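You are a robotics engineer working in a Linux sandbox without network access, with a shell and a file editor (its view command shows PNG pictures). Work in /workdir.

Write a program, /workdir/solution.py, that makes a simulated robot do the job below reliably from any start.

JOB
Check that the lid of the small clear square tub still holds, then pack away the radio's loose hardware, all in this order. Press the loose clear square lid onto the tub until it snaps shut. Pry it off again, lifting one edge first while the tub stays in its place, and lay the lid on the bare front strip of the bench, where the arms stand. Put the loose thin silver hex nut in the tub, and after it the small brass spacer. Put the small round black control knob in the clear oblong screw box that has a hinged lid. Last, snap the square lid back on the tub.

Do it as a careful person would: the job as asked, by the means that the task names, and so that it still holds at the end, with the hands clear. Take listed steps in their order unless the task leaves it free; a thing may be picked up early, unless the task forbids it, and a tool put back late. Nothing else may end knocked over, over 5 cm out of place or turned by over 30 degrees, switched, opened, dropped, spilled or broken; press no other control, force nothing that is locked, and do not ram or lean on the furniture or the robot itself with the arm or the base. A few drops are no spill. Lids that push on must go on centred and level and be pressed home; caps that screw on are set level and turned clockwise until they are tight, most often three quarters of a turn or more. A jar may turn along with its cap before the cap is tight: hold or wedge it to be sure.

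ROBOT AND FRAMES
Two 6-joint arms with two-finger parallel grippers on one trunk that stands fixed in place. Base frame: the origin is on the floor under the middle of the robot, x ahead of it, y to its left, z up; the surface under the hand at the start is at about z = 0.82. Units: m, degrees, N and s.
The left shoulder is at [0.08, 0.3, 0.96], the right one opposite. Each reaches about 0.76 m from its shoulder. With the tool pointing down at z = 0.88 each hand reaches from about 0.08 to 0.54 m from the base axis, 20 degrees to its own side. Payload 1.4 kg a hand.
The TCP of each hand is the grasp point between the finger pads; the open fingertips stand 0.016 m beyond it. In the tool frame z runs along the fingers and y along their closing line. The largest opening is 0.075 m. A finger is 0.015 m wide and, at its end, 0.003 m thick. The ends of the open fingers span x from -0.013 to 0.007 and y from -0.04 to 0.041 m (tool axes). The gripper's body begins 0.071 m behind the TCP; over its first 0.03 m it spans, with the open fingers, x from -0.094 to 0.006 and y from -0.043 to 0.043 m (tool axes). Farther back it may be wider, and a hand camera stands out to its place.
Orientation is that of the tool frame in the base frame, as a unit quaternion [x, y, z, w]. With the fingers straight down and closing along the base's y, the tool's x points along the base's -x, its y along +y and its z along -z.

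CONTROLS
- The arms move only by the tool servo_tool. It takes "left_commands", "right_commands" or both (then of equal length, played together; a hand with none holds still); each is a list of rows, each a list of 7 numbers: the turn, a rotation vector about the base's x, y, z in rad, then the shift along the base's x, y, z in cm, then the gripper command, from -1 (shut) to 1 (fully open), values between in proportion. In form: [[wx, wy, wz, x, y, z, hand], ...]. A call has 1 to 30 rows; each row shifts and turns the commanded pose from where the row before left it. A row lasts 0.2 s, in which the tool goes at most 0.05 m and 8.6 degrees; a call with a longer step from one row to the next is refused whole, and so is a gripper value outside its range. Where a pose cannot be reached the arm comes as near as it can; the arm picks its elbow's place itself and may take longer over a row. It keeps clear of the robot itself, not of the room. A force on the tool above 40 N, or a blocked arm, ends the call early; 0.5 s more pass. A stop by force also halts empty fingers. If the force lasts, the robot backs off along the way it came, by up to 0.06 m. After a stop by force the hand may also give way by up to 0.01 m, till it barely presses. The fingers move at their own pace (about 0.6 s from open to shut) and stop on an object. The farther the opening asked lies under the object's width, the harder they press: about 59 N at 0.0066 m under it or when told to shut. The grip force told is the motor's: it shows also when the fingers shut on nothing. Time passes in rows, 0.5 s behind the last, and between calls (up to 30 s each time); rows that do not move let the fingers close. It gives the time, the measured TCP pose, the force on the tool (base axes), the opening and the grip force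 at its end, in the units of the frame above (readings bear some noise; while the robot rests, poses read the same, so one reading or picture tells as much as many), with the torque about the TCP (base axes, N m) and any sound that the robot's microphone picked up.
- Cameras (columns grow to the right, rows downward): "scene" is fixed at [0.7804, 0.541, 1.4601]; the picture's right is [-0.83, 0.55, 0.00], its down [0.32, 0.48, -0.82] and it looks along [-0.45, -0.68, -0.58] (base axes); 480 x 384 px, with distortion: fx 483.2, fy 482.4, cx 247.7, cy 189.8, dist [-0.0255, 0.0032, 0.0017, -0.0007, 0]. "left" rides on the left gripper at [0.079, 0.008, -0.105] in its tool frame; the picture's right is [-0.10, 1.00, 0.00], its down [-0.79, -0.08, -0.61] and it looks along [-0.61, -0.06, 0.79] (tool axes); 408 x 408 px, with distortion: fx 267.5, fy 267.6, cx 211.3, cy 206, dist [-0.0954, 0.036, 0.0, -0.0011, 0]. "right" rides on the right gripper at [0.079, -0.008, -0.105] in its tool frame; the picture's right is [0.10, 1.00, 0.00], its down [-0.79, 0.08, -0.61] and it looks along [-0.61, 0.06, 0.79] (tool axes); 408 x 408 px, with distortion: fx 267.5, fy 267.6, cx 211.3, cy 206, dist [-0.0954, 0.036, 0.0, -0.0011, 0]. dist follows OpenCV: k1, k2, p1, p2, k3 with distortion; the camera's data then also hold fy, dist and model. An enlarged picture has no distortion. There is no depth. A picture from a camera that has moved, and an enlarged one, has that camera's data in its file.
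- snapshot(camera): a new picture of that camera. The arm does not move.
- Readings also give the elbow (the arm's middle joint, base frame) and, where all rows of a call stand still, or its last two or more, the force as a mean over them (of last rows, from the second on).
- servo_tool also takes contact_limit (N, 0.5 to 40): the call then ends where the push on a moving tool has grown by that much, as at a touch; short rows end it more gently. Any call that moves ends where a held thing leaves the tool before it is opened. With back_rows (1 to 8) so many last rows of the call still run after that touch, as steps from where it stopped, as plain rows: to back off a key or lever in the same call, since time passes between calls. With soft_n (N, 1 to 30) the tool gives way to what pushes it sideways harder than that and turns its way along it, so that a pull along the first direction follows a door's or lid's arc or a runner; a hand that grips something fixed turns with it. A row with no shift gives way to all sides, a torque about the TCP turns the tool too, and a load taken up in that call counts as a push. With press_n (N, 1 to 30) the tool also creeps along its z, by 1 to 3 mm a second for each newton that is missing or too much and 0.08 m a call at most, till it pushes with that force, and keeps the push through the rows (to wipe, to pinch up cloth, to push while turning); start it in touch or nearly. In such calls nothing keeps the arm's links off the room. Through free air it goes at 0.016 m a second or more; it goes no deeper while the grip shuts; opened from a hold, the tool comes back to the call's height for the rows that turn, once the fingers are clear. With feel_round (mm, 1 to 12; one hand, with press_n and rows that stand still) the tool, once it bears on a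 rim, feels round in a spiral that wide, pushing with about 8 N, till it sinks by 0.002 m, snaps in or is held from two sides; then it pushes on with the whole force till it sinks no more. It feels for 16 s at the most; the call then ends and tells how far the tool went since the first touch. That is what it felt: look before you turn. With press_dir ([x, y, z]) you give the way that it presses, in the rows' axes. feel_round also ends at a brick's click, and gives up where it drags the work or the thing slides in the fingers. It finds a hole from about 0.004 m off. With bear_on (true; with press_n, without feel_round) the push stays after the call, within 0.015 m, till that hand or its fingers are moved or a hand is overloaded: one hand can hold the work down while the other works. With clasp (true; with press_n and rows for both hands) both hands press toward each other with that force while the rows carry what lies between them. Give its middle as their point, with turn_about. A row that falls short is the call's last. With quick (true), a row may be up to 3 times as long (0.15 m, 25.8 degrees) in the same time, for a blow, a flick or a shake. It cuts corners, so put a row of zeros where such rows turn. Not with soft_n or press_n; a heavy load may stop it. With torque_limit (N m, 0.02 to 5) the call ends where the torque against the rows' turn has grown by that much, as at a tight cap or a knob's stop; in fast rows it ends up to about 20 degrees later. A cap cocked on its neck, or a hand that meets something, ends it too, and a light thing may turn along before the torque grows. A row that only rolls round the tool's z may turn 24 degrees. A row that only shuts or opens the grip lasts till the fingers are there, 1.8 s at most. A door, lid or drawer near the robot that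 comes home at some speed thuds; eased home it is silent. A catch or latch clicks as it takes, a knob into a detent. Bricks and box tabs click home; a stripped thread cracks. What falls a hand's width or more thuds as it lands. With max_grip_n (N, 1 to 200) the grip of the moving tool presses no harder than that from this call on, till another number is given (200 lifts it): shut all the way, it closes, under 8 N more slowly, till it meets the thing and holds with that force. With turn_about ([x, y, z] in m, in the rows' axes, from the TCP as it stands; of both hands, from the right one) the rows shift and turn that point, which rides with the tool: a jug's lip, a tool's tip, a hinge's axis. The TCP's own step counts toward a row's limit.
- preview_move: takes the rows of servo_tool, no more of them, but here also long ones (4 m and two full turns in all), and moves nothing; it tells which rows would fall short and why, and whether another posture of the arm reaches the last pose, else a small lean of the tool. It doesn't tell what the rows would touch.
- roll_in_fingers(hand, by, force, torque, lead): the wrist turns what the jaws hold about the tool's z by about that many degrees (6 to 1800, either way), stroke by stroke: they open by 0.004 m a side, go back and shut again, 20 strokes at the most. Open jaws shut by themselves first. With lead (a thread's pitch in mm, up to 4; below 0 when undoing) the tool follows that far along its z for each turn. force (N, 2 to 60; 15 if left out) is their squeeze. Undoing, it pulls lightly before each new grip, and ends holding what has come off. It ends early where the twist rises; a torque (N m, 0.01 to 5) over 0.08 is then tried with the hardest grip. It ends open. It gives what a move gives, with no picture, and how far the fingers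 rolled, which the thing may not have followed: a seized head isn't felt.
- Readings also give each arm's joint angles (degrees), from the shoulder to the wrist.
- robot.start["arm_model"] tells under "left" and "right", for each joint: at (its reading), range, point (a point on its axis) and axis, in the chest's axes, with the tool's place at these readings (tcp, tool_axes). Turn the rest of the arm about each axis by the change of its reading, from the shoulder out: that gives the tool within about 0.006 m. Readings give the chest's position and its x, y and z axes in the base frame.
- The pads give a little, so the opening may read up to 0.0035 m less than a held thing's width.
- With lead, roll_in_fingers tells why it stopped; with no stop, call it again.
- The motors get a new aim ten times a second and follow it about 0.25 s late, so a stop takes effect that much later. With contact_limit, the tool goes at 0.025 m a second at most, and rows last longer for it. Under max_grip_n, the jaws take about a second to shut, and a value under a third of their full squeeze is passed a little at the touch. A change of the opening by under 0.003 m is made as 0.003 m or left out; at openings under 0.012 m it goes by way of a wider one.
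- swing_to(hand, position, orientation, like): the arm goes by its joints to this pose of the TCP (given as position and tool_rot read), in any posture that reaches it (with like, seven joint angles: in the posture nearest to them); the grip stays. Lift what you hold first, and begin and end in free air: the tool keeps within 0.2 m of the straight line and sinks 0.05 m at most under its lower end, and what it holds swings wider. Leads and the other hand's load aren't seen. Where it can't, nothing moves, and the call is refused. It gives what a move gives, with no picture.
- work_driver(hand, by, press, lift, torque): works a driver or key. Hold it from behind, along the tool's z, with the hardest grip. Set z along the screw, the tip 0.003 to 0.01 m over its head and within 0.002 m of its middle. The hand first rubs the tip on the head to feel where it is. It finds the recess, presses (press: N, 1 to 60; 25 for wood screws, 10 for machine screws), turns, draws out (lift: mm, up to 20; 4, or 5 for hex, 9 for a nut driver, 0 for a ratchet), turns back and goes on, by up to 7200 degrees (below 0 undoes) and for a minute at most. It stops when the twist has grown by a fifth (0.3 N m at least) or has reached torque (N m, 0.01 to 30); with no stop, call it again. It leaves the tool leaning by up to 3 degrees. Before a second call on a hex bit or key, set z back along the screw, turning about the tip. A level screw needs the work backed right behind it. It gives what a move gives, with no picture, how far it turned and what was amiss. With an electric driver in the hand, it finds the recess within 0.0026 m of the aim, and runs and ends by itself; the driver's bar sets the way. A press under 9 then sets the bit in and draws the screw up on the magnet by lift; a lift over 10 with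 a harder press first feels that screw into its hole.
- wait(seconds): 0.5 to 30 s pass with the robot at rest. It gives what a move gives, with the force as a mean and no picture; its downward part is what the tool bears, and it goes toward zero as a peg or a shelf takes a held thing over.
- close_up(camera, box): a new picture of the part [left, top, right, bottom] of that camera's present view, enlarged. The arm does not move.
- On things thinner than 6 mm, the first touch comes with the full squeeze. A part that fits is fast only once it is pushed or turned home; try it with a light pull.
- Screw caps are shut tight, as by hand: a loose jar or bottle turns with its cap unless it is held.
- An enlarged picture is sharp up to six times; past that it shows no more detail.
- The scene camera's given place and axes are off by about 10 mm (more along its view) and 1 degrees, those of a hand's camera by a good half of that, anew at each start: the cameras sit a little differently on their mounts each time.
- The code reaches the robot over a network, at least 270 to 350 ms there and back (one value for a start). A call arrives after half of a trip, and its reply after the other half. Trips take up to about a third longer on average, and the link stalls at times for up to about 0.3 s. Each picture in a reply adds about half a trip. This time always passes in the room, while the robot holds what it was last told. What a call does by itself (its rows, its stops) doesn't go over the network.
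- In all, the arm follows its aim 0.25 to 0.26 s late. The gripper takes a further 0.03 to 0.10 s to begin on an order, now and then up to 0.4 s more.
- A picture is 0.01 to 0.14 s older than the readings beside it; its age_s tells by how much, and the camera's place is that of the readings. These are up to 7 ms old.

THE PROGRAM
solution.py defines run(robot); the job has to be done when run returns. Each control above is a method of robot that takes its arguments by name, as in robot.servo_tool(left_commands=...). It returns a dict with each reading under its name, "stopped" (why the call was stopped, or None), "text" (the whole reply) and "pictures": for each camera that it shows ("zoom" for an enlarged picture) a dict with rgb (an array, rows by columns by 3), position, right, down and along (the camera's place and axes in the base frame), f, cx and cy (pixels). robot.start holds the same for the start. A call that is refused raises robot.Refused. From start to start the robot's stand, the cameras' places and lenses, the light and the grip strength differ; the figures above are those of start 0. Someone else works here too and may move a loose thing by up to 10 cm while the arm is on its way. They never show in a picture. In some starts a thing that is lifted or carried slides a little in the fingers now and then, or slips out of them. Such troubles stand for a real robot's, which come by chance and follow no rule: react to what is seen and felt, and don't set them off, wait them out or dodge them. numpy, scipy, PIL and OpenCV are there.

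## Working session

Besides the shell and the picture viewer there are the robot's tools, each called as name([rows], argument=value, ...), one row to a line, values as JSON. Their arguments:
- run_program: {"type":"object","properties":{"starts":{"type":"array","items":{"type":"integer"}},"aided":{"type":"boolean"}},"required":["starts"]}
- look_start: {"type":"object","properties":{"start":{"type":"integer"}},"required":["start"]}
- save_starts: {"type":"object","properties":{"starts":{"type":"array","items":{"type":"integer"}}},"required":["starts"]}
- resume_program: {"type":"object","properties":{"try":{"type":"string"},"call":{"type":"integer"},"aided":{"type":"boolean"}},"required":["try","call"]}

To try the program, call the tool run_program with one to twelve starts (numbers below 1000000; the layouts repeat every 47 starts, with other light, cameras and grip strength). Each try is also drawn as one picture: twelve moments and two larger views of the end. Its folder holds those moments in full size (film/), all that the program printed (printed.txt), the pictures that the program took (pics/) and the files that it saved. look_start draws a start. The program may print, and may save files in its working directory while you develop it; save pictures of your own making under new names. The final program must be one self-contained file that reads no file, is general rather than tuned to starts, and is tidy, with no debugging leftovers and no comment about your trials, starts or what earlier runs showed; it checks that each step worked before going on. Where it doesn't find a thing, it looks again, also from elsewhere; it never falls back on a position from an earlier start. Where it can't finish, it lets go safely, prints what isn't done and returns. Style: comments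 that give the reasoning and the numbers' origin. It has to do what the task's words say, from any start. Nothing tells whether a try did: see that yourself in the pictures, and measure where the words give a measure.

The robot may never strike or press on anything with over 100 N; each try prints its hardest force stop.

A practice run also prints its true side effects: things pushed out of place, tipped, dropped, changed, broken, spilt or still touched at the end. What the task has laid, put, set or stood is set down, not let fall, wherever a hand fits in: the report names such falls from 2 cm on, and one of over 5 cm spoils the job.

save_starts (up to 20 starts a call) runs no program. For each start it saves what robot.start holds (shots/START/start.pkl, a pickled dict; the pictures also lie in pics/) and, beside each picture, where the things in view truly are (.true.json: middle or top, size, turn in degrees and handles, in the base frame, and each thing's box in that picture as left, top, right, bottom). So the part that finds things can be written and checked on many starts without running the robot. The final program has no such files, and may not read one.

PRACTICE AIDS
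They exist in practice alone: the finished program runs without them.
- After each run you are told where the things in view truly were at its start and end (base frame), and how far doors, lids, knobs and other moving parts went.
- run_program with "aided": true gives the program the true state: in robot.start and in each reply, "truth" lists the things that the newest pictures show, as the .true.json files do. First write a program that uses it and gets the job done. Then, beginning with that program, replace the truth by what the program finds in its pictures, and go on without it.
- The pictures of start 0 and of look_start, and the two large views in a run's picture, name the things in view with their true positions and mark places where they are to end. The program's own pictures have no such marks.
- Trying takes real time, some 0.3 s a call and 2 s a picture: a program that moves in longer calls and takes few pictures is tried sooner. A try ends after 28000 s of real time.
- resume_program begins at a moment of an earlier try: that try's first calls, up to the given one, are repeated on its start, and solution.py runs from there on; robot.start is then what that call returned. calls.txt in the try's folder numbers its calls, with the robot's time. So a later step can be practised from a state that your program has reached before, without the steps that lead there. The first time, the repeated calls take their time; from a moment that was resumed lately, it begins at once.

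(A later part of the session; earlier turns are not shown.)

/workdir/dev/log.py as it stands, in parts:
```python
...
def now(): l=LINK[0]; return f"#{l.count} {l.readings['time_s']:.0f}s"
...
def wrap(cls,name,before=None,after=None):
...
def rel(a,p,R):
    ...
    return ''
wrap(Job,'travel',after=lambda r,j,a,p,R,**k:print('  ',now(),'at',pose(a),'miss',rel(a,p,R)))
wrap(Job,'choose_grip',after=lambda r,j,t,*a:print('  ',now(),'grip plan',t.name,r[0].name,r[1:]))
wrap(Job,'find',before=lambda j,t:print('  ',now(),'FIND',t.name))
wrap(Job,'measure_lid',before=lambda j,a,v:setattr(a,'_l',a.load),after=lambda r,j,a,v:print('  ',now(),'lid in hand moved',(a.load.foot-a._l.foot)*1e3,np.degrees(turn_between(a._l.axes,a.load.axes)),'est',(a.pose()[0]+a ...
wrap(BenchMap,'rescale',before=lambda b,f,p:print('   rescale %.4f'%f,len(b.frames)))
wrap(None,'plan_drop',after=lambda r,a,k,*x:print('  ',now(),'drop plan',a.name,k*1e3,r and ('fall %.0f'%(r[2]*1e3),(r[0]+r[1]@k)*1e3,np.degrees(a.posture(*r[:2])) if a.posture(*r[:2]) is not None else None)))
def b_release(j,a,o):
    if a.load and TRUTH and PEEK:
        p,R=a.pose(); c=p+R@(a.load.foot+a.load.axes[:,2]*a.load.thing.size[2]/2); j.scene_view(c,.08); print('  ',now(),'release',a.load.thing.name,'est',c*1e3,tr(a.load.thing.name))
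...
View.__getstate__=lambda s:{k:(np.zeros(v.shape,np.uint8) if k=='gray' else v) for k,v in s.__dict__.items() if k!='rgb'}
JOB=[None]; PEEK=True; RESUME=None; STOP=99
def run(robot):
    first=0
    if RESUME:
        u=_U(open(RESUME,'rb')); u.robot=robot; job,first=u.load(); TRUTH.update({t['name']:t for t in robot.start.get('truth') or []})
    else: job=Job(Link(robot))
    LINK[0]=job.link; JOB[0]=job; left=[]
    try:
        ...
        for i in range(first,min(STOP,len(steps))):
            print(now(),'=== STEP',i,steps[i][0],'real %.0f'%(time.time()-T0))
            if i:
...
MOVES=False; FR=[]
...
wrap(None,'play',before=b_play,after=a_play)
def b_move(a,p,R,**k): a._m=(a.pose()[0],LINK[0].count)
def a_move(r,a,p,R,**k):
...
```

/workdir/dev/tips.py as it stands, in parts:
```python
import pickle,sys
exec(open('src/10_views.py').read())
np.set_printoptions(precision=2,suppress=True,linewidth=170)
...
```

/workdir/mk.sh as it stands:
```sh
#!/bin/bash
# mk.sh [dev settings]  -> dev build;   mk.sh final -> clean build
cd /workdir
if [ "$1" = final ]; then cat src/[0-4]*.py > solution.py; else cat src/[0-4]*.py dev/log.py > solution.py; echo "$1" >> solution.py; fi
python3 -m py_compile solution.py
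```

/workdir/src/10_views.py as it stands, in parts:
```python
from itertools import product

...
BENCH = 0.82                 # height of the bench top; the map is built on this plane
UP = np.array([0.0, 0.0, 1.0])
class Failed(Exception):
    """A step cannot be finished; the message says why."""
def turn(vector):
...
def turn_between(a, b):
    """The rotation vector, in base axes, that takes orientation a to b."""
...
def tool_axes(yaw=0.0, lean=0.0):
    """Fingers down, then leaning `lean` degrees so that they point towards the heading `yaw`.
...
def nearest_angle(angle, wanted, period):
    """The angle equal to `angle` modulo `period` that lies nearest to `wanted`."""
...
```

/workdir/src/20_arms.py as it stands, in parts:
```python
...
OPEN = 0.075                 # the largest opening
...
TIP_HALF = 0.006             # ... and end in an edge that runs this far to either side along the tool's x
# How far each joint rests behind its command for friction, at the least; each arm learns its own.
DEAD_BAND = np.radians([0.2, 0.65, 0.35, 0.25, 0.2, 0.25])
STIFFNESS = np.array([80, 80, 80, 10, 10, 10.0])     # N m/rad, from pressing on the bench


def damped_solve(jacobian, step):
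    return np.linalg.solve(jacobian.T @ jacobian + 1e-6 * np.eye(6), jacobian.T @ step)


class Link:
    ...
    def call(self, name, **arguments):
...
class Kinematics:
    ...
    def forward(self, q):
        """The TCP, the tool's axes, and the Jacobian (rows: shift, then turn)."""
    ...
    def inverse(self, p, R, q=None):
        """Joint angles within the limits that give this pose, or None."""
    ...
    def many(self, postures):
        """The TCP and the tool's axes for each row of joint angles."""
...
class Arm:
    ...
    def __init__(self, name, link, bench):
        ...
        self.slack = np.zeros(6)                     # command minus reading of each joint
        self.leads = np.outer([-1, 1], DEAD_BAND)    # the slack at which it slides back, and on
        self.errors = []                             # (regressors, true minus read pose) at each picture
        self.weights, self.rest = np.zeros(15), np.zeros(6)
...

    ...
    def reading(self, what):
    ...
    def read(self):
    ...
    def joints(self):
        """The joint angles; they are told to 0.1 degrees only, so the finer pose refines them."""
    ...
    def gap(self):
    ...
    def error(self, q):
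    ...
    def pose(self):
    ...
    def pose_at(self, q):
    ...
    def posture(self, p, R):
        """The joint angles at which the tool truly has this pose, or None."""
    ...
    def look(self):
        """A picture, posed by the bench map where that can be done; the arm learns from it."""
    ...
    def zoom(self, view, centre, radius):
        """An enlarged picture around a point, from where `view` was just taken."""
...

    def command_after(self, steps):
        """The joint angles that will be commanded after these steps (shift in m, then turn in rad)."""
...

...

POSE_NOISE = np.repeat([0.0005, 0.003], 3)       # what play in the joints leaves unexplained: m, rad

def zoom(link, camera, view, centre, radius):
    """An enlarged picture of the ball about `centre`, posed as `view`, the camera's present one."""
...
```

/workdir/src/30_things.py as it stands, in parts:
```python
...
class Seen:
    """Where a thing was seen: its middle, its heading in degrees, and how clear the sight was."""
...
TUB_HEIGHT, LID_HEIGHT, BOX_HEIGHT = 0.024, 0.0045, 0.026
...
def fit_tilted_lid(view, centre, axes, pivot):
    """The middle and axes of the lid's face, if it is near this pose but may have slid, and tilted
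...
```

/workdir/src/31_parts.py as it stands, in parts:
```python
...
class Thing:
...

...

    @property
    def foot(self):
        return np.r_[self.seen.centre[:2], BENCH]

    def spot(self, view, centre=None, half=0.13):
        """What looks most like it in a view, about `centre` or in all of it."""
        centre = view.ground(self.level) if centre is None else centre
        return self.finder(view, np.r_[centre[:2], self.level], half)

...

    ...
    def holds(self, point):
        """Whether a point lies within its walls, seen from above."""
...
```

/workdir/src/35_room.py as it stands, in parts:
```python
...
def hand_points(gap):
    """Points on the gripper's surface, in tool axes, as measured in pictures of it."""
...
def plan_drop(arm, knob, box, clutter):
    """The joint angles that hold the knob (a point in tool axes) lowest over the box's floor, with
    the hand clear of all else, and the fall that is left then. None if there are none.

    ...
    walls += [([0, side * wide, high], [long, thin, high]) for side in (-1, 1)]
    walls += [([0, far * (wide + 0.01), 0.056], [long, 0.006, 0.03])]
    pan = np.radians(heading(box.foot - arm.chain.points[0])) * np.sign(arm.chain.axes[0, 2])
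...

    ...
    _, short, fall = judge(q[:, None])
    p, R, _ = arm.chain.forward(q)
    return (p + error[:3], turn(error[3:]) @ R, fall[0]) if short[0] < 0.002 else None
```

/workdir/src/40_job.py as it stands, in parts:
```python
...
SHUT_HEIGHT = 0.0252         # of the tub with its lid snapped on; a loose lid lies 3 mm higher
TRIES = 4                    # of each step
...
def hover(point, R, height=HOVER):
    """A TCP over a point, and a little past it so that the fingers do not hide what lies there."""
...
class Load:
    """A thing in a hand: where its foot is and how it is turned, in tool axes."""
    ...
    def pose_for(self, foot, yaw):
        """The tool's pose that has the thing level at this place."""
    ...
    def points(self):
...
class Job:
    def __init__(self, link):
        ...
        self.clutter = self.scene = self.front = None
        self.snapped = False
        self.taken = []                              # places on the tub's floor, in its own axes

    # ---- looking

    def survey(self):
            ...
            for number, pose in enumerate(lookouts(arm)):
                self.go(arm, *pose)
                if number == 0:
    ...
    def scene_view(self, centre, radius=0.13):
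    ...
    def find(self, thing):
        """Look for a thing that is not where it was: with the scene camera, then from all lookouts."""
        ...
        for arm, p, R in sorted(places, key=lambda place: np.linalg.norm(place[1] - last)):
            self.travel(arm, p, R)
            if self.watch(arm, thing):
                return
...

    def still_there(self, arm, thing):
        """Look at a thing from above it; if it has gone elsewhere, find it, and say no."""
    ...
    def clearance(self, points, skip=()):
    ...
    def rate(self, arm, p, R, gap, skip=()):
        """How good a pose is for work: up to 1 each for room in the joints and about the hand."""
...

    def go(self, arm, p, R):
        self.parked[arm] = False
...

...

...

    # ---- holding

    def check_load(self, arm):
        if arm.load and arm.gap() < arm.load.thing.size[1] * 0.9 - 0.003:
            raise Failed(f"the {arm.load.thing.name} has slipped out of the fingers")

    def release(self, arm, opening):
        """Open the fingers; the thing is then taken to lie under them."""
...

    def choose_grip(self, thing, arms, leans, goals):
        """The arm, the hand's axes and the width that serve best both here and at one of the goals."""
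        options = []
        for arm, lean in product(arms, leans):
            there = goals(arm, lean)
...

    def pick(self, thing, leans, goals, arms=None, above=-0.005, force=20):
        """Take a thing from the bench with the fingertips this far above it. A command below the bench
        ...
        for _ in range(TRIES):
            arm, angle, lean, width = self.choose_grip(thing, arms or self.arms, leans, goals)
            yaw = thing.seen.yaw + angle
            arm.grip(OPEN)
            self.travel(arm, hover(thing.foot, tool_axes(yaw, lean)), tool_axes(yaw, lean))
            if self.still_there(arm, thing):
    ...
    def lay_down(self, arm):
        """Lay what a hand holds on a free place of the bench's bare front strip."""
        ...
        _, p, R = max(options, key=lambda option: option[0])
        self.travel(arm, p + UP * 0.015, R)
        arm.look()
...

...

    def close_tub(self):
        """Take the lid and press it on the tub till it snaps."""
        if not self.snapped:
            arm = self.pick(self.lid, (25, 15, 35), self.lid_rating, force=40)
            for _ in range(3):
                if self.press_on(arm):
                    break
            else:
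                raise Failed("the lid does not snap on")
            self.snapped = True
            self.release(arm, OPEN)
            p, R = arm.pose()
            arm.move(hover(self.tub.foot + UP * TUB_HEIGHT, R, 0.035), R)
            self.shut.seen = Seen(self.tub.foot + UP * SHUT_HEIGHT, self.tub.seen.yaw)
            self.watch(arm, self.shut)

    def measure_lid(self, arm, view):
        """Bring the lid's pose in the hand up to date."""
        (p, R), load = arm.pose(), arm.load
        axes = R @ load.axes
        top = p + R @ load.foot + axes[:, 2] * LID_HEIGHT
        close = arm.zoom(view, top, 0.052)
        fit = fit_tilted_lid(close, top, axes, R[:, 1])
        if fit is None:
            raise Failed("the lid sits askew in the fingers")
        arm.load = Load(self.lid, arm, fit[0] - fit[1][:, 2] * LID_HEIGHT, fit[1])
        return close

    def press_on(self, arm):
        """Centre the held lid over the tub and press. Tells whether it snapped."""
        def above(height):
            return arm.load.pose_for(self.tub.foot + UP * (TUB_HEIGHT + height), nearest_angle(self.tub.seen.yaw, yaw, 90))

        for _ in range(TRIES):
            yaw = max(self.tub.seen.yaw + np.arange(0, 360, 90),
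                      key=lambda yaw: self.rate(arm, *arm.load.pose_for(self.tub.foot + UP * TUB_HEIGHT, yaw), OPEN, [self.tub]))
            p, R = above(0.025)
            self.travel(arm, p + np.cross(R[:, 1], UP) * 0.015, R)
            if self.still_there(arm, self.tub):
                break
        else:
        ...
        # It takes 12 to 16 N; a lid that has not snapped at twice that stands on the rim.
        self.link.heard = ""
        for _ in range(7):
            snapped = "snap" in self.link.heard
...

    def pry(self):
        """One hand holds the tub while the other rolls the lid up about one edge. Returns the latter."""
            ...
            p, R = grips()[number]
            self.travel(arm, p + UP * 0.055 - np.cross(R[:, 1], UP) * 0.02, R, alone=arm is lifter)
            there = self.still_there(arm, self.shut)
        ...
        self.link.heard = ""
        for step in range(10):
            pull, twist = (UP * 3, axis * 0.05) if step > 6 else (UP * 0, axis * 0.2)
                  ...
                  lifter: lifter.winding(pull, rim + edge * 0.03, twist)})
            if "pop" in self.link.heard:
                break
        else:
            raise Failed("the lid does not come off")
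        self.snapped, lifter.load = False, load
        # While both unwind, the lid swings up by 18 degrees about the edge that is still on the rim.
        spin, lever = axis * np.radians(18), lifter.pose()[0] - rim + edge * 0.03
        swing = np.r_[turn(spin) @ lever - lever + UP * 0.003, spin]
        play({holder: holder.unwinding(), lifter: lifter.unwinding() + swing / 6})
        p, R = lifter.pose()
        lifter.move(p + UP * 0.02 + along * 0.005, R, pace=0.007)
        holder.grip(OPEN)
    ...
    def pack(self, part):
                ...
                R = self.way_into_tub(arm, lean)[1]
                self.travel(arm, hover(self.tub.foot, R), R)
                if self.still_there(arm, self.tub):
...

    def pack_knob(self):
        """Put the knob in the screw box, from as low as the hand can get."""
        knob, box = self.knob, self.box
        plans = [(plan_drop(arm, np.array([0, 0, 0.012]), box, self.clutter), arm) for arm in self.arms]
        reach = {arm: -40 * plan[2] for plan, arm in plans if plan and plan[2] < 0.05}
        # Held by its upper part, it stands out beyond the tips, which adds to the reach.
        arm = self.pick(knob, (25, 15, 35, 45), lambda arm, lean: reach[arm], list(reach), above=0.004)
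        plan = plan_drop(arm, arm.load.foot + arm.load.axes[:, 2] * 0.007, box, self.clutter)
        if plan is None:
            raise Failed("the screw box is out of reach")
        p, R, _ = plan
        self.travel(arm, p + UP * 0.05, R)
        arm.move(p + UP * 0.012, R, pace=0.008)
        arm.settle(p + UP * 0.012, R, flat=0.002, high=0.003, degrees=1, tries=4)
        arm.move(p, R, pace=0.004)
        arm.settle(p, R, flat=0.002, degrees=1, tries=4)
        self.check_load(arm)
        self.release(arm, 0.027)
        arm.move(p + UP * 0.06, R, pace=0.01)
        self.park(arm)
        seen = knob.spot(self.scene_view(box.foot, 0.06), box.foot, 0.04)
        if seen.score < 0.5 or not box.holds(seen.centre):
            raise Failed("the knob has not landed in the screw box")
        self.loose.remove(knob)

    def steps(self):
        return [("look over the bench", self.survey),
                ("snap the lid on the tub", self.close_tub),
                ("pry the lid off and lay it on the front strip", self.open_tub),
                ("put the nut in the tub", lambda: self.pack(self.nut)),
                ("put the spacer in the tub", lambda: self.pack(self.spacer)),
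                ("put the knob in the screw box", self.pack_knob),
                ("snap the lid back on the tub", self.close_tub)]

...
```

```bash
cd /workdir; sed -n '14,28p;62,106p;127,152p;178,193p' runs/027_start3/printed.txt | cut -c1-260; grep "drop plan" runs/027_start24/printed.txt | head -4
```

```text
#42 61s === STEP 1 snap the lid on the tub real 176
   #42 61s grip plan lid left (0, 35, 0.063)
   #44 96s at l [411.1  81.4 884. ] h-1 l35 tip47.5 miss [ 1.6 -2.6  2.5] [-0.3  0.3  0.1]
   #46 96s see lid ok 0.97 [400.8  84.3 824.5] y89.1 rise-0.2 [true [400.  80. 822.] y-90.0 t0 z[0.82, 0.824]]
   #54 108s settle l True [ 1.  -0.9  0.4] [ 0.  -0.1  0.1]
   #56 111s grip 0 gap 62.2 l [396.4  84.9 835.7] h-1 l36 tip-0.8 F [-1.5  0.4  4. ]
   #58 117s at l [468.5 -47.  886.8] h-91 l35 tip50.3 miss [-1.1  0.4  2.1] [ 0.5 -0.7  0.1]
   #60 117s see tub ok 0.97 [469.6 -36.6 844. ] y-0.7 rise0.0 [true [470. -40. 832.] y-90.0 t0 z[0.82, 0.844]]
   #62 121s move l 2 [  1.7  16.4 -14.8] miss [-3.1  2.1 -8.2] slack [-0.24 -1.11 -0.11  0.4  -0.41  0.03] F [-3.9 -0.3 -2.1]
Trouble while trying to snap the lid on the tub: the lid sits askew in the fingers.
   #68 130s move l 2 [-83.8 112.9   1.6] miss [-0.5  0.1 -3.2] slack [-0.04  0.17  0.54 -0.13 -0.03 -0.08] F [-5.6  1.5  0.6]
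   #69 132s at l [382.   83.6 852.4] h-90 l35 tip15.9 miss [ 0.6 -0.8 -0.1] [0.1 0.1 0.2]
   #72 134s release lid est [382.   80.4 823.5] [true [380.  75. 823.] y180.0 t0 z[0.82, 0.825]]
   #75 142s at l [298.5 361.7 949.4] h-0 l1 tip113.3 miss [-1.5  1.7 -0.6] [-0.   0.8 -0.1]
   #76 143s grip plan lid right (0, 25, 0.063)
#135 224s === STEP 2 pry the lid off and lay it on the front strip real 453
   #137 230s move r 2 [-179.3 -324.5   53.2] miss [ 1.2  0.9 -0.3] slack [ 0.1  -1.    0.9  -0.43 -0.84  0.27] F [-0.6 -1.5 -0.6]
   #137 230s at r [ 301.2 -359.1  949.7] h0 l0 tip113.6 miss [ 1.2  0.9 -0.3] [-0.2 -0.4  0.1]
   #138 234s at l [470.9   8.1 908.6] h-89 l45 tip73.0 miss [ 4.1 -0.5 -0.5] [ 0.3 -0.1 -0.5]
   #140 234s see shut tub ok 0.81 [468.8 -40.1 845.2] y1.4 rise-2.1 [true [469. -43. 843.] y-178.0 t0 z[0.841, 0.845]]
   #141 240s at r [469.7 -83.4 904.4] h92 l47 tip69.4 miss [ 2.8 -0.8  1. ] [-0.  -0.2  0.4]
   #143 240s see shut tub ok 1.00 [468.2 -42.6 845.2] y1.5 rise-1.3 [true [469. -43. 843.] y-178.0 t0 z[0.841, 0.845]]
   #145 245s settle l True [-0.7 -0.3 -0.5] [ 0.4  0.1 -0. ]
   #147 247s move r 2 [ -8.6   2.2 -37.3] miss [-1.  -0.  -0.3] slack [ 0.46 -0.95 -0.6   0.63  0.4  -0.13] F [ 4.   0.2 -3. ]
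   #152 253s settle r True [0.1 0.7 0.5] [-0.   0.2 -0.1]
   #153 255s grip 0 gap 62.2 l [468.9 -13.  853.5] h-89 l45 tip17.9 F [-4.4  2.4  1. ]
   #154 261s grip 0 gap 62.6 r [467.  -64.8 849.7] h92 l47 tip14.7 F [ 1.9  0.1 -0.7]
   #155 263s push r [467.4 -65.2 849.9] h92 l47 tip14.9 F[-0.6  0.  -2.4] T[ 0.6  0.8 -0.6] g62.6 | l [468.9 -12.8 853.7] h-88 l45 tip18.1 F[ 2.6 -1.1  0.6] T[ 0.3 -1.6  1.5] g62.2 
   #156 264s push r [467.8 -65.1 850. ] h92 l47 tip15.0 F[-0.6 -0.5 -1.9] T[0.2 3.3 1.1] g62.6 | l [468.7 -12.7 853.3] h-89 l45 tip17.7 F[-1.3  0.8  1. ] T[ 0.8 -4.1  0.1] g62.2 
   #157 266s push r [468.3 -65.4 850.1] h92 l47 tip15.1 F[-0.1 -0.2 -1.6] T[0.1 4.7 0.4] g62.6 | l [467.9 -13.  853.4] h-89 l45 tip17.8 F[-2.6  1.7 -0.7] T[-0.2 -6.1 -0.3] g62.2 
   #158 268s push r [468.  -64.7 850.3] h92 l47 tip15.3 F[-4.7 -1.2 -1.7] T[ 1.1  6.7 -0.6] g62.6 | l [467.8 -12.5 853.5] h-88 l45 tip17.9 F[-2.4  0.3  0. ] T[-0.2 -7.7  1.3] g62.2 
   #159 269s push r [468.6 -64.8 850.8] h92 l47 tip15.8 F[-0.2 -0.5 -0.7] T[0.3 8.6 0. ] g62.6 | l [467.3 -12.8 853.4] h-89 l45 tip17.8 F[ 5.  -1.4  0.6] T[ 0.6 -8.3  0.1] g62.2 
   #160 271s push r [468.8 -64.7 850.8] h92 l47 tip15.8 F[-1.5 -1.1 -2.8] T[0.5 9.7 0. ] g62.6 | l [466.7 -12.1 852.9] h-88 l44 tip17.3 F[-2.4  1.1  0.8] T[  0.8 -10.8   0.4] g62.2 
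   #161 273s HEARD pop
   #161 273s push r [471.4 -63.7 851.2] h94 l47 tip16.4 F[-5.6 -2.2 -0.3] T[-0.5  3.9  0.8] g60.5 | l [465.1 -10.4 855.8] h-86 l45 tip20.3 F[2.  0.3 3.7] T[ 1.7 -5.2  0.8] g62.2 
   #162 275s push r [467.4 -65.5 849.5] h91 l47 tip14.5 F[-3.3 -0.2 -1.2] T[-0.1  0.5 -0.3] g60.9 | l [474.1 -12.  863.2] h-89 l46 tip28.1 F[-14.    4.5  -1.5] T[ 0.2 -1.7  0.1] g62.2 [true [470. -43. 833.] y-87.0 t1 z[0.82, 0.846]] [true [470. -44. 852.] y-17
   #165 278s move l 2 [-0.1  5.  20. ] miss [ 0.8  1.7 -6.9] slack [-0.13 -3.11  2.11 -1.55 -3.23  0.15] F [ 4.6 -2.8 -1.6]
   #168 283s move r 2 [ -6.6 -29.3  26.5] miss [-1.4 -0.5 -0.1] slack [ 0.41 -1.41 -0.03 -0.98 -2.36  0.33] F [-2.7  0.5 -1.9]
   #170 289s move r 2 [-160.7 -269.9   65.9] miss [1.4 0.7 1.2] slack [ 1.37 -3.51  1.25 -0.46 -0.65  0.89] F [ 2.7 -1.9  1.7]
   #170 289s at r [ 301.4 -359.3  951.2] h-0 l1 tip115.2 miss [1.4 0.7 1.2] [ 0.8 -0.1 -0.2]
   #172 292s move l 2 [ -90.7 -118.8  -19. ] miss [ 1.3  1.4 -0.9] slack [-0.48 -2.67  1.56 -2.56 -3.12  0.49] F [ 3.2 -4.4  0. ]
   #174 294s move l 2 [ -1.3  -1.4 -18.2] miss [ -4.8   5.3 -11.6] slack [-0.48 -2.52  0.3  -0.58 -3.15 -0.17] F [ 4.8 -3.7 -2.3]
   #174 294s at l [ 378.  -125.3  840. ] h-90 l43 tip4.2 miss [ -4.8   5.3 -11.6] [1.6 1.6 0.1]
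   #177 297s release lid est [ 380.9 -160.3  826.6] [true [ 384. -163.  827.] y-179.0 t1 z[0.825, 0.83]]
   #180 302s move l 2 [ 1.5  0.6 45. ] miss [ 2.1 -1.   0. ] slack [-0.24 -2.55  0.34 -1.7  -2.85 -0.1 ] F [-0.8  0.7 -1.5]
Trouble while trying to pry the lid off and lay it on the front strip: the left arm cannot reach [ 0.4 -0.2  0.9].
   #183 309s move l 2 [-84.3 490.7  14.6] miss [ 7.1  1.3 -4.1] slack [ 0.27 -4.18  0.08  0.8  -1.73 -0.61] F [-0.2  0.   0.1]
   #183 309s at l [307.1 361.3 945.9] h1 l2 tip109.7 miss [ 7.1  1.3 -4.1] [ 0.4 -2.   1. ]
   #185 312s grip plan lid right (0, 25, 0.063)
   #188 317s move r 2 [ 91.6 199.1 -68.8] miss [ 0.3 -1.   2.4] slack [ 1.95 -2.34  0.6  -0.78  1.73  0.58] F [ 2.4 -0.8 -0.4]
   #188 317s at r [ 392.5 -161.3  884.4] h0 l25 tip47.4 miss [ 0.3 -1.   2.4] [-0.2 -0.2 -0.1]
   #190 317s see lid ok 1.00 [ 381.9 -158.   824.5] y0.0 rise0.2 [true [ 384. -162.  822.] y-179.0 t0 z[0.82, 0.824]]
   #193 322s move r 2 [-13.9   2.6 -28.5] miss [-1.3 -0.8 -1.9] slack [ 1.58 -2.54  0.48 -0.31  1.4   0.22] F [ 5.4  4.4 -0.4]
   #197 327s settle r True [-0.5 -0.3 -1.4] [0.1 0.1 0.1]
   #199 331s grip 0 gap 62.2 r [ 380.  -156.8  836. ] h-0 l25 tip-1.0 F [-1.5 -1.8  5.6]
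   #202 335s at r [ 378.4 -161.9  851. ] h-0 l25 tip13.9 miss [-1.1 -1.9 -2. ] [-0.1  0.5 -0.1]
   #205 338s release lid est [ 381.4 -160.5  824.5] [true [ 383. -165.  825.] y-179.0 t1 z[0.822, 0.827]]
   #208 342s at r [ 392.8 -159.8  882.7] h0 l24 tip45.7 miss [0.2 0.7 0.7] [1.9 0.6 0.1]
   #210 342s see lid ok 1.00 [ 380.8 -160.9  824.5] y-0.0 rise0.1 [true [ 383. -165.  822.] y-179.0 t0 z[0.82, 0.824]]
#210 342s === STEP 3 put the nut in the tub real 665
#242 387s === STEP 4 put the spacer in the tub real 738
   #242 387s grip plan spacer left (180, 30, 0.006)
   #244 395s at r [ 298.4 -359.9  952.3] h0 l1 tip116.3 miss [-1.6  0.1  2.3] [0.9 0.3 0. ]
   #246 400s move l 2 [ 209.8 -288.7  -64.4] miss [ 1.  -2.4 10.1] slack [-0.45 -1.52 -1.53  1.8  -3.95 -0.83] F [13.2 -3.7  1.5]
   #246 400s at l [517.2  69.5 892. ] h-89 l31 tip55.2 miss [ 1.  -2.4 10.1] [-0.9 -1.3  0.6]
   #248 400s see spacer ok 0.95 [516.2  82.4 823. ] y90.0 rise0.0 [true [515.  80. 823.] y-90.0 t0 z[0.82, 0.826]]
   #249 404s grip 20 gap 20.1 l [516.3  69.7 893.1] h-89 l32 tip56.3 F [ 5.5 -0.4  0.7]
   #251 406s move l 2 [ -0.1  17.2 -37.2] miss [ 2.   1.4 -2.6] slack [-0.78 -0.33 -1.02  2.64 -4.16 -1.66] F [ 1.2 -0.8  1.9]
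   #264 422s settle l False [ 1.6  3.8 -2.7] [ 1.1 -1.2  1.2]
Trouble while trying to put the spacer in the tub: something keeps the fingers from the spacer.
   #267 428s move l 2 [-218.3  268.9   76.1] miss [ 0.9 -3.5  0.1] slack [-0.02 -4.99  0.81  0.53 -2.18 -0.94] F [3.5 1.4 0.6]
   #267 428s at l [300.9 356.5 950.1] h0 l2 tip114.1 miss [ 0.9 -3.5  0.1] [-1.7  0.   0.1]
   #269 431s grip plan spacer left (180, 30, 0.006)
   #272 440s move l 2 [ 215.4 -284.6  -67.3] miss [ 0.4 -0.2 16.9] slack [-0.45 -1.07 -1.72  1.83 -4.05 -0.93] F [ 9.9 -3.   1.7]
   #272 440s at l [516.6  71.7 898.8] h-89 l31 tip62.0 miss [ 0.4 -0.2 16.9] [-0.8 -1.8  0.5]
   #274 440s see spacer ok 0.95 [516.2  82.4 823. ] y90.0 rise0.0 [true [515.  80. 823.] y-90.0 t0 z[0.82, 0.826]]
   #275 443s grip 20 gap 19.7 l [515.2  70.6 898.9] h-89 l31 tip62.0 F [ 3.  -0.5  0.3]
   #278 447s move l 2 [  1.6   1.  -11.7] miss [ 4.6 -0.3  5.6] slack [-0.65 -2.05 -1.64  2.05 -4.22 -1.53] F [-0.8  0.  -1.5]
   #284 454s settle l True [ 0.1  0.2 -0. ] [ 0.6 -0.2  0.4]
   #286 458s grip 0 gap 4.8 l [518.7  84.8 835.5] h-90 l30 tip-1.3 F [-3.3  1.5  3.1]
   #288 461s move l 2 [ 0.   0.  36.3] miss [-7.5  2.6 -4.5] slack [-0.57 -0.52 -1.09  2.   -3.77 -1.11] F [-7.2  2.   0.1]
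   #290 466s move l 2 [ -33.4 -118.8   14.5] miss [ -2.1  -0.1 -13.8] slack [ 1.41 -4.78  4.17 -3.96  2.19 -0.67] F [ 8.  -5.7  0.1]
   #290 466s at l [475.7 -31.6 868.1] h3 l29 tip31.2 miss [ -2.1  -0.1 -13.8] [1.2 1.1 0.2]
   #292 466s see tub ok 0.75 [467.3 -31.9 844. ] y2.4 rise0.0 [true [468. -35. 832.] y-87.0 t0 z[0.82, 0.844]]
   #294 470s move l 2 [-6.6  3.5  3.6] miss [-11.4   9.  -15.7] slack [ 1.47 -2.76  2.9  -2.31  2.06 -0.94] F [ 1.9 -1.3  0.3]
Trouble while trying to put the spacer in the tub: row 1 steps farther than a row can; nothing moved.
#344 541s === STEP 5 put the knob in the screw box real 979
   #344 541s drop plan left [ 0.  0. 12.] ('fall 45', array([756.4,   5.1, 875.8]), array([ 23.7,  79.5,  25.7,   5.1,  85.2, -37.2]))
   #344 541s drop plan right [ 0.  0. 12.] ('fall 44', array([770.1, -40.4, 875.4]), array([ 16.6,  78.6,  27. ,   4.9,  66.3, -41.8]))
   #344 541s grip plan knob left (0, 35, 0.017)
   #347 562s move l 2 [124.3 173.9  -6.3] miss [-0.4 -2.5 -1.4] slack [ 0.86 -5.49  6.05 -5.41  0.41 -1.47] F [ 4.1 -1.8 -0.5]
   #347 562s at l [599.4 139.4 880.2] h0 l35 tip43.6 miss [-0.4 -2.5 -1.4] [ 1.6 -0.3  0.3]
   #348 562s NOT LOCATED l [599.4 139.4 880.2] h0 l35 tip43.6
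   #349 562s see knob ok 0.88 [592.2 142.7 827. ] y0.0 rise0.0 [true [590. 140. 827.] y-90.0 t0 z[0.82, 0.834]]
   #350 567s grip 31 gap 30.6 l [599.  139.2 881.1] h0 l36 tip44.6 F [-0.6  0.4 -1.9]
   #353 571s move l 2 [  0.3   0.2 -14.8] miss [1.  0.7 4.6] slack [ 1.06 -5.    4.03 -3.98  0.44 -1.07] F [-1.7  1.4 -3.3]
   #362 581s settle l True [ 0.8  0.5 -0.7] [0.3 0.6 0.2]
   #363 584s grip 0 gap 16.7 l [587.2 143.5 839. ] h0 l34 tip2.4 F [ 3.7 -0.3  0.3]
   #363 584s drop plan left [ 2.7  0.  12.7] ('fall 42', array([755.9,   5.3, 873.3]), array([ 23.7,  79.4,  25.6,   5.4,  85.1, -37. ]))
   #365 592s move l 2 [  0.   0. 100.] miss [ 3.4 -1.1  3.7] slack [ 0.72 -5.57  6.14 -4.78  0.53 -0.87] F [ 7.1 -2.1  0.3]
Trouble while trying to put the knob in the screw box: the left arm cannot reach [0.7 0.  1. ].
   #369 599s move l 2 [  1.6   1.1 -23. ] miss [-1.8  3.6 -2.7] slack [ 2.06 -4.61  1.15 -0.83  1.88 -0.3 ] F [ 1.7  0.3 -3.4]
   #207 339s drop plan left [ 0.  0. 12.] ('fall 17', array([718.5,   4.7, 848.3]), None)
   #207 339s drop plan right [ 0.  0. 12.] ('fall 26', array([725.4, -28.5, 857. ]), array([ 17.8,  78.2,  23.8,  21.6,  66.3, -37.8]))
   #223 375s drop plan left [ 4.8 -0.  13.3] ('fall 13', array([717.4,   3.9, 843.6]), array([24.4, 74.8, 29.1, 16.1, 89.4,  1.4]))
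   #237 402s drop plan left [ 0.  0. 12.] ('fall 17', array([719. ,   3.7, 848. ]), array([24.2, 74.9, 28.6, 16.4, 87.6,  0.1]))
```

```bash
cd /workdir; cp -r src /tmp/src_027; python3 - <<'E'
import re
s=open('src/20_arms.py').read()
s=s.replace('''# How far each joint rests behind its command for friction, at the least; each arm learns its own.
DEAD_BAND = np.radians([0.2, 0.65, 0.35, 0.25, 0.2, 0.25])''','''# How far friction keeps each joint behind its command: the median over many moves.
DEAD_BAND = np.radians([0.22, 0.58, 0.4, 0.3, 0.3, 0.25])''')
s=s.replace('''        self.leads = np.outer([-1, 1], DEAD_BAND)    # the slack at which it slides back, and on
''','')
a=s.index('    def command_after(self, steps):'); b=s.index('POSE_NOISE = ')
s=s[:a]+'''    def rows(self, path):
        """The rows that take the joints' commands along a path, which counts from where they are now."""
        poses = list(zip(*self.chain.many(self.joints() + self.slack + np.r_[np.zeros((1, 6)), path])))
        grip = float(np.clip(2 * self.opening / OPEN - 1, -1, 1))
        return [[*map(float, turn_between(a[1], b[1])), *map(float, (b[0] - a[0]) * 100), grip]
                for a, b in zip(poses, poses[1:])]

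    def take_up(self, ahead, share):
        """What each joint's command must gain before that joint starts to move towards `ahead`."""
        sign = np.sign(ahead) * (np.abs(ahead) > np.radians(0.05))
        return sign * np.clip(share * DEAD_BAND - sign * self.slack, 0, 3 * DEAD_BAND)

    def winding(self, force, point, torque=0):
        """The path that adds a force, acting at a point of the work, and a torque to what the arm exerts.

        The joints are springs. A command straight into the work would push mostly sideways and bend
        the soft wrist, so each joint is wound up by just the torque that is needed of it."""
        jacobian = self.chain.forward(self.joints())[2]
        wind = np.r_[force, np.cross(point - self.pose()[0], force) + torque] @ jacobian / STIFFNESS
        wind += np.clip(self.take_up(wind, 0.6), -np.abs(wind), np.abs(wind))
        self.wound += wind
        return ramp(wind, 3)

    def unwinding(self):
        """The path that takes all pushes back."""
        wound, self.wound = self.wound, np.zeros(6)
        return ramp(-wound, 6)

    def drive(self, goal, pace=0.02, touching=False):
        """Take all joints evenly to a posture; over 5 cm, the tool's way is straight to 1 mm.

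        A move through free air that ends 5 mm off is made once more, unless it is held up from below."""
        for _ in range(2):
            start = self.joints()
            ahead = goal - start
            tenths = np.array(self.rows(ramp(ahead, 10)))
            count = 10 * max(np.linalg.norm(tenths[:, :3], axis=1).max() / 4,
                             np.linalg.norm(tenths[:, 3:6], axis=1).max() / 100) / pace
            play({self: np.linspace(0, ahead, int(count) + 2) + self.take_up(ahead, 1.0)})
            if touching:
                return
            # The slack is only reckoned, never read. A joint that has slid freely trails its command
            # by about the dead band, which keeps the reckoning from drifting.
            slid = np.sign(ahead) * (self.joints() - start) > np.radians(0.5)
            self.slack = np.clip(self.slack, -2 * DEAD_BAND, 2 * DEAD_BAND)
            self.slack += slid * (np.sign(ahead) * DEAD_BAND - self.slack) / 2
            left = self.chain.forward(goal)[0] - self.read()[0]
            if np.linalg.norm(left) < max(0.005, -1.4 * left[2]):
                return

    def reach(self, p, R):
        goal = self.posture(p, R)
        if goal is None:
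            raise Failed(f"the {self.name} arm cannot reach {np.round(p, 3)}")
        return goal

    def move(self, p, R, **options):
        self.drive(self.reach(p, R), **options)

    def raised(self, q, rise):
        """The posture that has the tool so much higher; at the end of reach, by the shoulder alone."""
        p, R, jacobian = self.chain.forward(q)
        higher = self.chain.inverse(p + UP * rise, R, q)
        return q + SHOULDER * rise / jacobian[2, 1] if higher is None else higher

    def miss(self, p, R):
        here, axes = self.pose()
        return np.r_[p - here, turn_between(axes, R)]

    def settle(self, p, R, flat=0.0005, high=0.0015, degrees=0.5, tries=12):
        """Creep up on a nearby pose until within the tolerances; tells whether it got there.

        The joints stick and slip by a few tenths of a degree, at random, so this takes small steps
        that leave alone what is good enough already, and stops at the first good reading."""
        tolerance = np.r_[flat, flat, high, np.full(3, np.radians(degrees))]
        for _ in range(tries):
            miss = self.miss(p, R) / tolerance
            if np.abs(miss).max() < 1:
                return True
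            jacobian = self.chain.forward(self.joints())[2]
            # Slack that friction does not explain means that the hand bears on something.
            if np.linalg.norm(jacobian[:3] @ (self.slack - np.clip(self.slack, -DEAD_BAND, DEAD_BAND))) > 0.012:
                break
            scaled = jacobian / tolerance[:, None]
            # Joints with much friction are spared, and steps fall 30 % short: a slip overshoots.
            ahead = 0.7 * np.linalg.solve(scaled.T @ scaled + np.diag((DEAD_BAND / 4.4e-5) ** 2), scaled.T @ miss)
            play({self: [ahead + self.take_up(ahead, 0.6)]})
        return np.abs(self.miss(p, R) / tolerance).max() < 1

    def grip(self, opening, **options):
        self.opening = opening
        play({self: np.zeros((2, 6))}, **options)


def play(paths, **options):
    """Send the path of one arm, or of both together, and keep account of each joint's slack."""
    commands = {arm: arm.joints() + arm.slack + path[-1] for arm, path in paths.items()}
    rows = {f"{arm.name}_commands": arm.rows(path) for arm, path in paths.items()}
    link, count = next((arm.link, len(path)) for arm, path in paths.items())
    for first in range(0, count, 30):
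        stopped = link.call("servo_tool", **{key: rows[key][first:first + 30] for key in rows}, **options)["stopped"]
        if stopped:                                  # the command is then set to the reading
            for arm in paths:
                arm.slack, arm.wound = np.zeros(6), np.zeros(6)
            raise Failed(stopped)
    for arm, command in commands.items():
        arm.slack = command - arm.joints()


'''+s[b:]
s=s.replace('''def damped_solve(jacobian, step):''','''def ramp(change, count):
    return np.linspace(0, change, count + 1)[1:]


def damped_solve(jacobian, step):''')
s=s.replace('''from pressing on the bench
''','''from pressing on the bench
SHOULDER = np.eye(6)[1]
''')
open('src/20_arms.py','w').write(s)

s=open('src/35_room.py').read()
s=s.replace('''    walls += [([0, far * (wide + 0.01), 0.056], [long, 0.006, 0.03])]''','''    # The shoulder lowers the hand on an arc, which passes 4 mm nearer to that lid than it ends.
    walls += [([0, far * (wide + 0.01), 0.056], [long, 0.01, 0.03])]''')
s=s.replace('''    p, R, _ = arm.chain.forward(q)
    return (p + error[:3], turn(error[3:]) @ R, fall[0]) if short[0] < 0.002 else None''','''    return (q, fall[0]) if short[0] < 0.002 else (None, np.inf)''')
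s=s.replace("and the fall that is left then. None if there are none.","and the fall that is left then; None and no end if there are none.")
open('src/35_room.py','w').write(s)

s=open('src/40_job.py').read()
a=s.index('    def go(self, arm, p, R):'); b=s.index('    # ---- holding')
s=s[:a]+'''    def go(self, arm, goal):
        self.parked[arm] = False
        arm.drive(goal, pace=0.03)

    def travel(self, arm, goal, alone=True):
        """Go up, across at the lowest height that clears everything, and down to a posture."""
        for other in self.arms:
            if alone and other is not arm:
                self.park(other)
        body = np.r_[hand_points(arm.gap()), arm.load.points() if arm.load else np.zeros((0, 3))]

        def body_at(q):
            p, R = arm.pose_at(q)
            return p + body @ R.T

        ends = arm.joints(), goal
        for height in (0.035, 0.05, 0.07, 0.1):
            rises = [max(0, BENCH + height - body_at(q)[:, 2].min()) for q in ends]
            over = [arm.raised(q, rise) for q, rise in zip(ends, rises)]
            swept = np.concatenate([body_at(q) for q in np.linspace(*over, 15)])
            if min(self.clearance(swept), swept[:, 2].min() - BENCH - 0.01) > 0.01:
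                break
        if rises[0] > 0.001:
            arm.drive(over[0], pace=0.015)
        self.go(arm, over[1])
        if rises[1] > 0.001:
            arm.drive(goal, pace=0.015)
        self.check_load(arm)

    def park(self, arm):
        """Out of the other arm's way and out of the scene camera's sight of the work."""
        if not self.parked[arm]:
            self.travel(arm, arm.reach(np.array([0.3, 0.36 * arm.side, 0.95]), tool_axes()), alone=False)
            self.parked[arm] = True

'''+s[b:]
s=s.replace("self.go(arm, *pose)","self.go(arm, arm.reach(*pose))")
s=s.replace("            self.travel(arm, p, R)\n            if self.watch","            self.travel(arm, arm.reach(p, R))\n            if self.watch")
s=s.replace("self.travel(arm, hover(thing.foot, tool_axes(yaw, lean)), tool_axes(yaw, lean))","R = tool_axes(yaw, lean)\n            self.travel(arm, arm.reach(hover(thing.foot, R), R))")
s=s.replace("self.travel(arm, p + UP * 0.015, R)","self.travel(arm, arm.reach(p + UP * 0.015, R))")
s=s.replace("self.travel(arm, p + np.cross(R[:, 1], UP) * 0.015, R)","self.travel(arm, arm.reach(p + np.cross(R[:, 1], UP) * 0.015, R))")
s=s.replace("self.travel(arm, p + UP * 0.055 - np.cross(R[:, 1], UP) * 0.02, R, alone=arm is lifter)","self.travel(arm, arm.reach(p + UP * 0.055 - np.cross(R[:, 1], UP) * 0.02, R), alone=arm is lifter)")
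s=s.replace("                self.travel(arm, hover(self.tub.foot, R), R)","                self.travel(arm, arm.reach(hover(self.tub.foot, R), R))")
# snapped by sound
s=s.replace("        self.snapped = False\n        self.taken","        self.taken")
s=s.replace('''    # ---- looking
''','''    @property
    def snapped(self):
        """The lid is heard to snap as it goes home, and to pop as it comes off."""
        return self.link.heard.rfind("snap") > self.link.heard.rfind("pop")

    # ---- looking
''')
s=s.replace('''            if arm.load and arm.gap() < arm.load.thing.size[1] * 0.9 - 0.003:
                self.release(arm, 0.012)''','''            if arm.load and arm.load.thing is self.lid and self.snapped:
                self.release(arm, OPEN)
            elif arm.load and arm.gap() < arm.load.thing.size[1] * 0.9 - 0.003:
                self.release(arm, 0.012)''')
a=s.index('    def close_tub(self):'); b=s.index('    def pry(self):')
s=s[:a]+'''    def close_tub(self):
        """Take the lid and press it on the tub till it snaps."""
        if not self.snapped:
            arm = self.pick(self.lid, (25, 15, 35), self.lid_rating, force=40)
            for _ in range(3):
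                self.press_on(arm)
                if self.snapped:
                    break
            else:
                raise Failed("the lid does not snap on")
            self.release(arm, OPEN)
            R = arm.pose()[1]
            arm.move(hover(self.tub.foot + UP * TUB_HEIGHT, R, 0.035), R)
            self.still_there(arm, self.shut)

    def measure_lid(self, arm):
        """Bring the lid's pose in the hand up to date. Returns the close picture, or None if it cannot."""
        view = arm.look()
        (p, R), load = arm.pose(), arm.load
        axes = R @ load.axes
        top = p + R @ load.foot + axes[:, 2] * LID_HEIGHT
        close = arm.zoom(view, top, 0.052)
        fit = fit_tilted_lid(close, top, axes, R[:, 1])
        if fit:
            arm.load = Load(self.lid, arm, fit[0] - fit[1][:, 2] * LID_HEIGHT, fit[1])
        return fit and close

    def press_on(self, arm):
        """Centre the held lid over the tub and press."""
        def above(height):
            return arm.load.pose_for(self.tub.foot + UP * (TUB_HEIGHT + height), nearest_angle(self.tub.seen.yaw, yaw, 90))

        for _ in range(TRIES):
            yaw = max(self.tub.seen.yaw + np.arange(0, 360, 90),
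                      key=lambda yaw: self.rate(arm, *arm.load.pose_for(self.tub.foot + UP * TUB_HEIGHT, yaw), OPEN, [self.tub]))
            p, R = above(0.025)
            self.travel(arm, arm.reach(p + np.cross(R[:, 1], UP) * 0.015, R))
            if self.still_there(arm, self.tub):
                break
        else:
            raise Failed("the tub cannot be made out from close by")
        # From here the tub's rim shows through the lid, so one picture measures both.
        for height in (0.012, 0.02):
            arm.move(*above(height), pace=0.01)
            close = self.measure_lid(arm)
            if close:
                break
        else:
            raise Failed("the lid sits askew in the fingers")
        seen = self.tub.spot(close, self.tub.foot, 0.004)
        if seen.score > 0.7:
            self.tub.seen = seen
        self.shut.seen = Seen(self.tub.foot + UP * SHUT_HEIGHT, self.tub.seen.yaw)
        arm.move(*above(0.003), pace=0.004)
        arm.settle(*above(0.002))
        arm.settle(*above(-0.0005), high=0.001)
        # It takes 12 to 16 N; a lid that has not snapped at twice that stands on the rim.
        with suppress(Failed):                       # the robot may end the push itself, as blocked
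            for _ in range(7):
                home = self.snapped                  # one more push after the snap seats all round
                play({arm: arm.winding(-UP * 4, self.tub.foot + UP * TUB_HEIGHT)})
                if home or arm.pose()[0][2] < above(-0.022)[0][2]:
                    break
        play({arm: arm.unwinding()})

    def open_tub(self):
        """Pry the lid off and lay it on the front strip."""
        if self.snapped:
            self.lay_down(self.pry())
        for arm in self.arms:
            self.park(arm)
        self.find(self.lid)
        if self.lid.foot[0] > self.front + 0.15 or self.tub.holds(self.lid.foot):
            self.lay_down(self.pick(self.lid, (25, 15, 35), lambda arm, lean: 0, force=40))
            self.open_tub()

'''+s[b:]
s=s.replace('''        self.link.heard = ""
        for step in range(10):''','''        for step in range(10):''')
s=s.replace('''            if "pop" in self.link.heard:
                break''','''            if not self.snapped:
                break''')
s=s.replace('''        self.snapped, lifter.load = False, load
''','''        lifter.load = load
''')
a=s.index('        spin, lever = axis * np.radians(18)'); b=s.index('        p, R = lifter.pose()\n        lifter.move(p + UP * 0.02')
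s=s[:a]+'''        (p, R), hinge = lifter.pose(), rim - edge * 0.03
        swing = [lifter.reach(hinge + spin @ (p - hinge) + UP * rise, spin @ R) - lifter.joints()
                 for spin, rise in zip(turn(ramp(axis * np.radians(18), 6)), ramp(0.003, 6))]
        play({holder: holder.unwinding(), lifter: lifter.unwinding() + swing})
'''+s[b:]
a=s.index('    def pack_knob(self):'); b=s.index('    def steps(self):')
s=s[:a]+'''    def pack_knob(self):
        """Put the knob in the screw box, from as low as the hand can get."""
        knob, box = self.knob, self.box
        if not box.holds(knob.foot):
            falls = {arm: plan_drop(arm, np.array([0, 0, 0.012]), box, self.clutter)[1] for arm in self.arms}
            # Held by its upper part, it stands out beyond the tips, which adds to the reach.
            arm = self.pick(knob, (25, 15, 35, 45), lambda arm, lean: -40 * falls[arm], above=0.004)
            for _ in range(TRIES):
                goal, fall = plan_drop(arm, arm.load.foot + arm.load.axes[:, 2] * 0.007, box, self.clutter)
                if fall > 0.048:
                    raise Failed("the screw box is out of reach")
                self.travel(arm, goal - SHOULDER * np.radians(9))        # 0.11 m above
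                before = box.foot
                self.find(box)
                if np.linalg.norm(box.foot - before) < 0.005:
                    break
            else:
                raise Failed("the screw box does not stay in its place")
            near = goal - SHOULDER * np.radians(1)
            arm.drive(near, pace=0.008)
            arm.settle(*arm.pose_at(near), flat=0.002, high=0.004, degrees=1, tries=5)
            arm.settle(*arm.pose_at(goal), flat=0.002, high=0.002, degrees=1, tries=6)
            self.check_load(arm)
            self.release(arm, 0.027)
            arm.drive(arm.joints() - SHOULDER * np.radians(9), pace=0.01)
            self.park(arm)
        seen = knob.spot(self.scene_view(box.foot, 0.06), box.foot, 0.04)
        if seen.score < 0.5 or not box.holds(seen.centre):
            self.find(knob)
            raise Failed("the knob has not landed in the screw box")
        self.loose.remove(knob)

'''+s[b:]
s=s.replace("def pick(self, thing, leans, goals, arms=None, above=-0.005, force=20):","def pick(self, thing, leans, goals, above=-0.005, force=20):")
s=s.replace("self.choose_grip(thing, arms or self.arms, leans, goals)","self.choose_grip(thing, leans, goals)")
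s=s.replace("def choose_grip(self, thing, arms, leans, goals):","def choose_grip(self, thing, leans, goals):")
s=s.replace("for arm, lean in product(arms, leans):","for arm, lean in product(self.arms, leans):")
open('src/40_job.py','w').write(s)
s=open('src/10_views.py').read()
s=s.replace("from itertools import product","from contextlib import suppress\nfrom itertools import product")
open('src/10_views.py','w').write(s)

s=open('dev/log.py').read()
s=s.replace("wrap(Job,'travel',after=lambda r,j,a,p,R,**k:print('  ',now(),'at',pose(a),'miss',rel(a,p,R)))","wrap(Job,'travel',after=lambda r,j,a,q,**k:k.get('alone',True) and print('  ',now(),'at',pose(a),'miss',rel(a,*a.pose_at(q))))")
s=s.replace("before=lambda j,a,v:setattr(a,'_l',a.load),after=lambda r,j,a,v:print('  ',now(),'lid in hand moved',","before=lambda j,a:setattr(a,'_l',a.load),after=lambda r,j,a:print('  ',now(),'lid in hand moved' if r else 'LID FIT FAILED',")
a=s.index("wrap(None,'plan_drop'"); b=s.index("def b_release")
s=s[:a]+"wrap(None,'plan_drop',after=lambda r,a,k,*x:print('  ',now(),'drop plan',a.name,k*1e3,r[0] is not None and ('fall %.0f'%(r[1]*1e3),(a.pose_at(r[0])[0]+a.pose_at(r[0])[1]@k)*1e3,np.degrees(r[0]))))\n"+s[b:]
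a=s.index("def b_move")
s=s[:a]+'''def b_move(a,q,**k): a._m=(a.pose()[0],LINK[0].count)
def a_move(r,a,q,**k):
    p,R=a.pose_at(q); m=-a.miss(p,R)[:3]*1e3; n=LINK[0].count-a._m[1]
    if MOVES or (n>1 or np.abs(m).max()>5) and not k.get('touching'): print('  ',now(),'move',a.name[0],n,(p-a._m[0])*1e3,'miss',m,'F',a.reading('wrist_force'),*(('q',np.degrees(a.joints()),'told',a.reading('joint angles')) if MOVES>1 else ()))
wrap(Arm,'drive',before=b_move,after=a_move)
'''
s=s.replace("job,first=u.load(); TRUTH","job,first=u.load(); [setattr(a,'slack',np.clip(a.slack,-2*DEAD_BAND,2*DEAD_BAND)) for a in job.arms]; job.link.heard+=HEARD; TRUTH").replace("JOB=[None]; PEEK=True;","JOB=[None]; HEARD=''; PEEK=True;")
open('dev/log.py','w').write(s)
E
grep -n "self.travel(" src/40_job.py | grep -v "arm.reach"; ./mk.sh "RESUME='/workdir/runs/027_start3/s5.ck'; MOVES=2"
```

```text
519:                self.travel(arm, goal - SHOULDER * np.radians(9))        # 0.11 m above
```

```bash
cd /workdir; sed -i "s/            print(now(),'=== STEP',i/            if i in SKIP: continue\n            print(now(),'=== STEP',i/; s/^JOB=\[None\]; /JOB=[None]; SKIP=(); /" dev/log.py; ./mk.sh "SKIP=(1,2,3,4,6); MOVES=2"
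```

```text
(no output)
```

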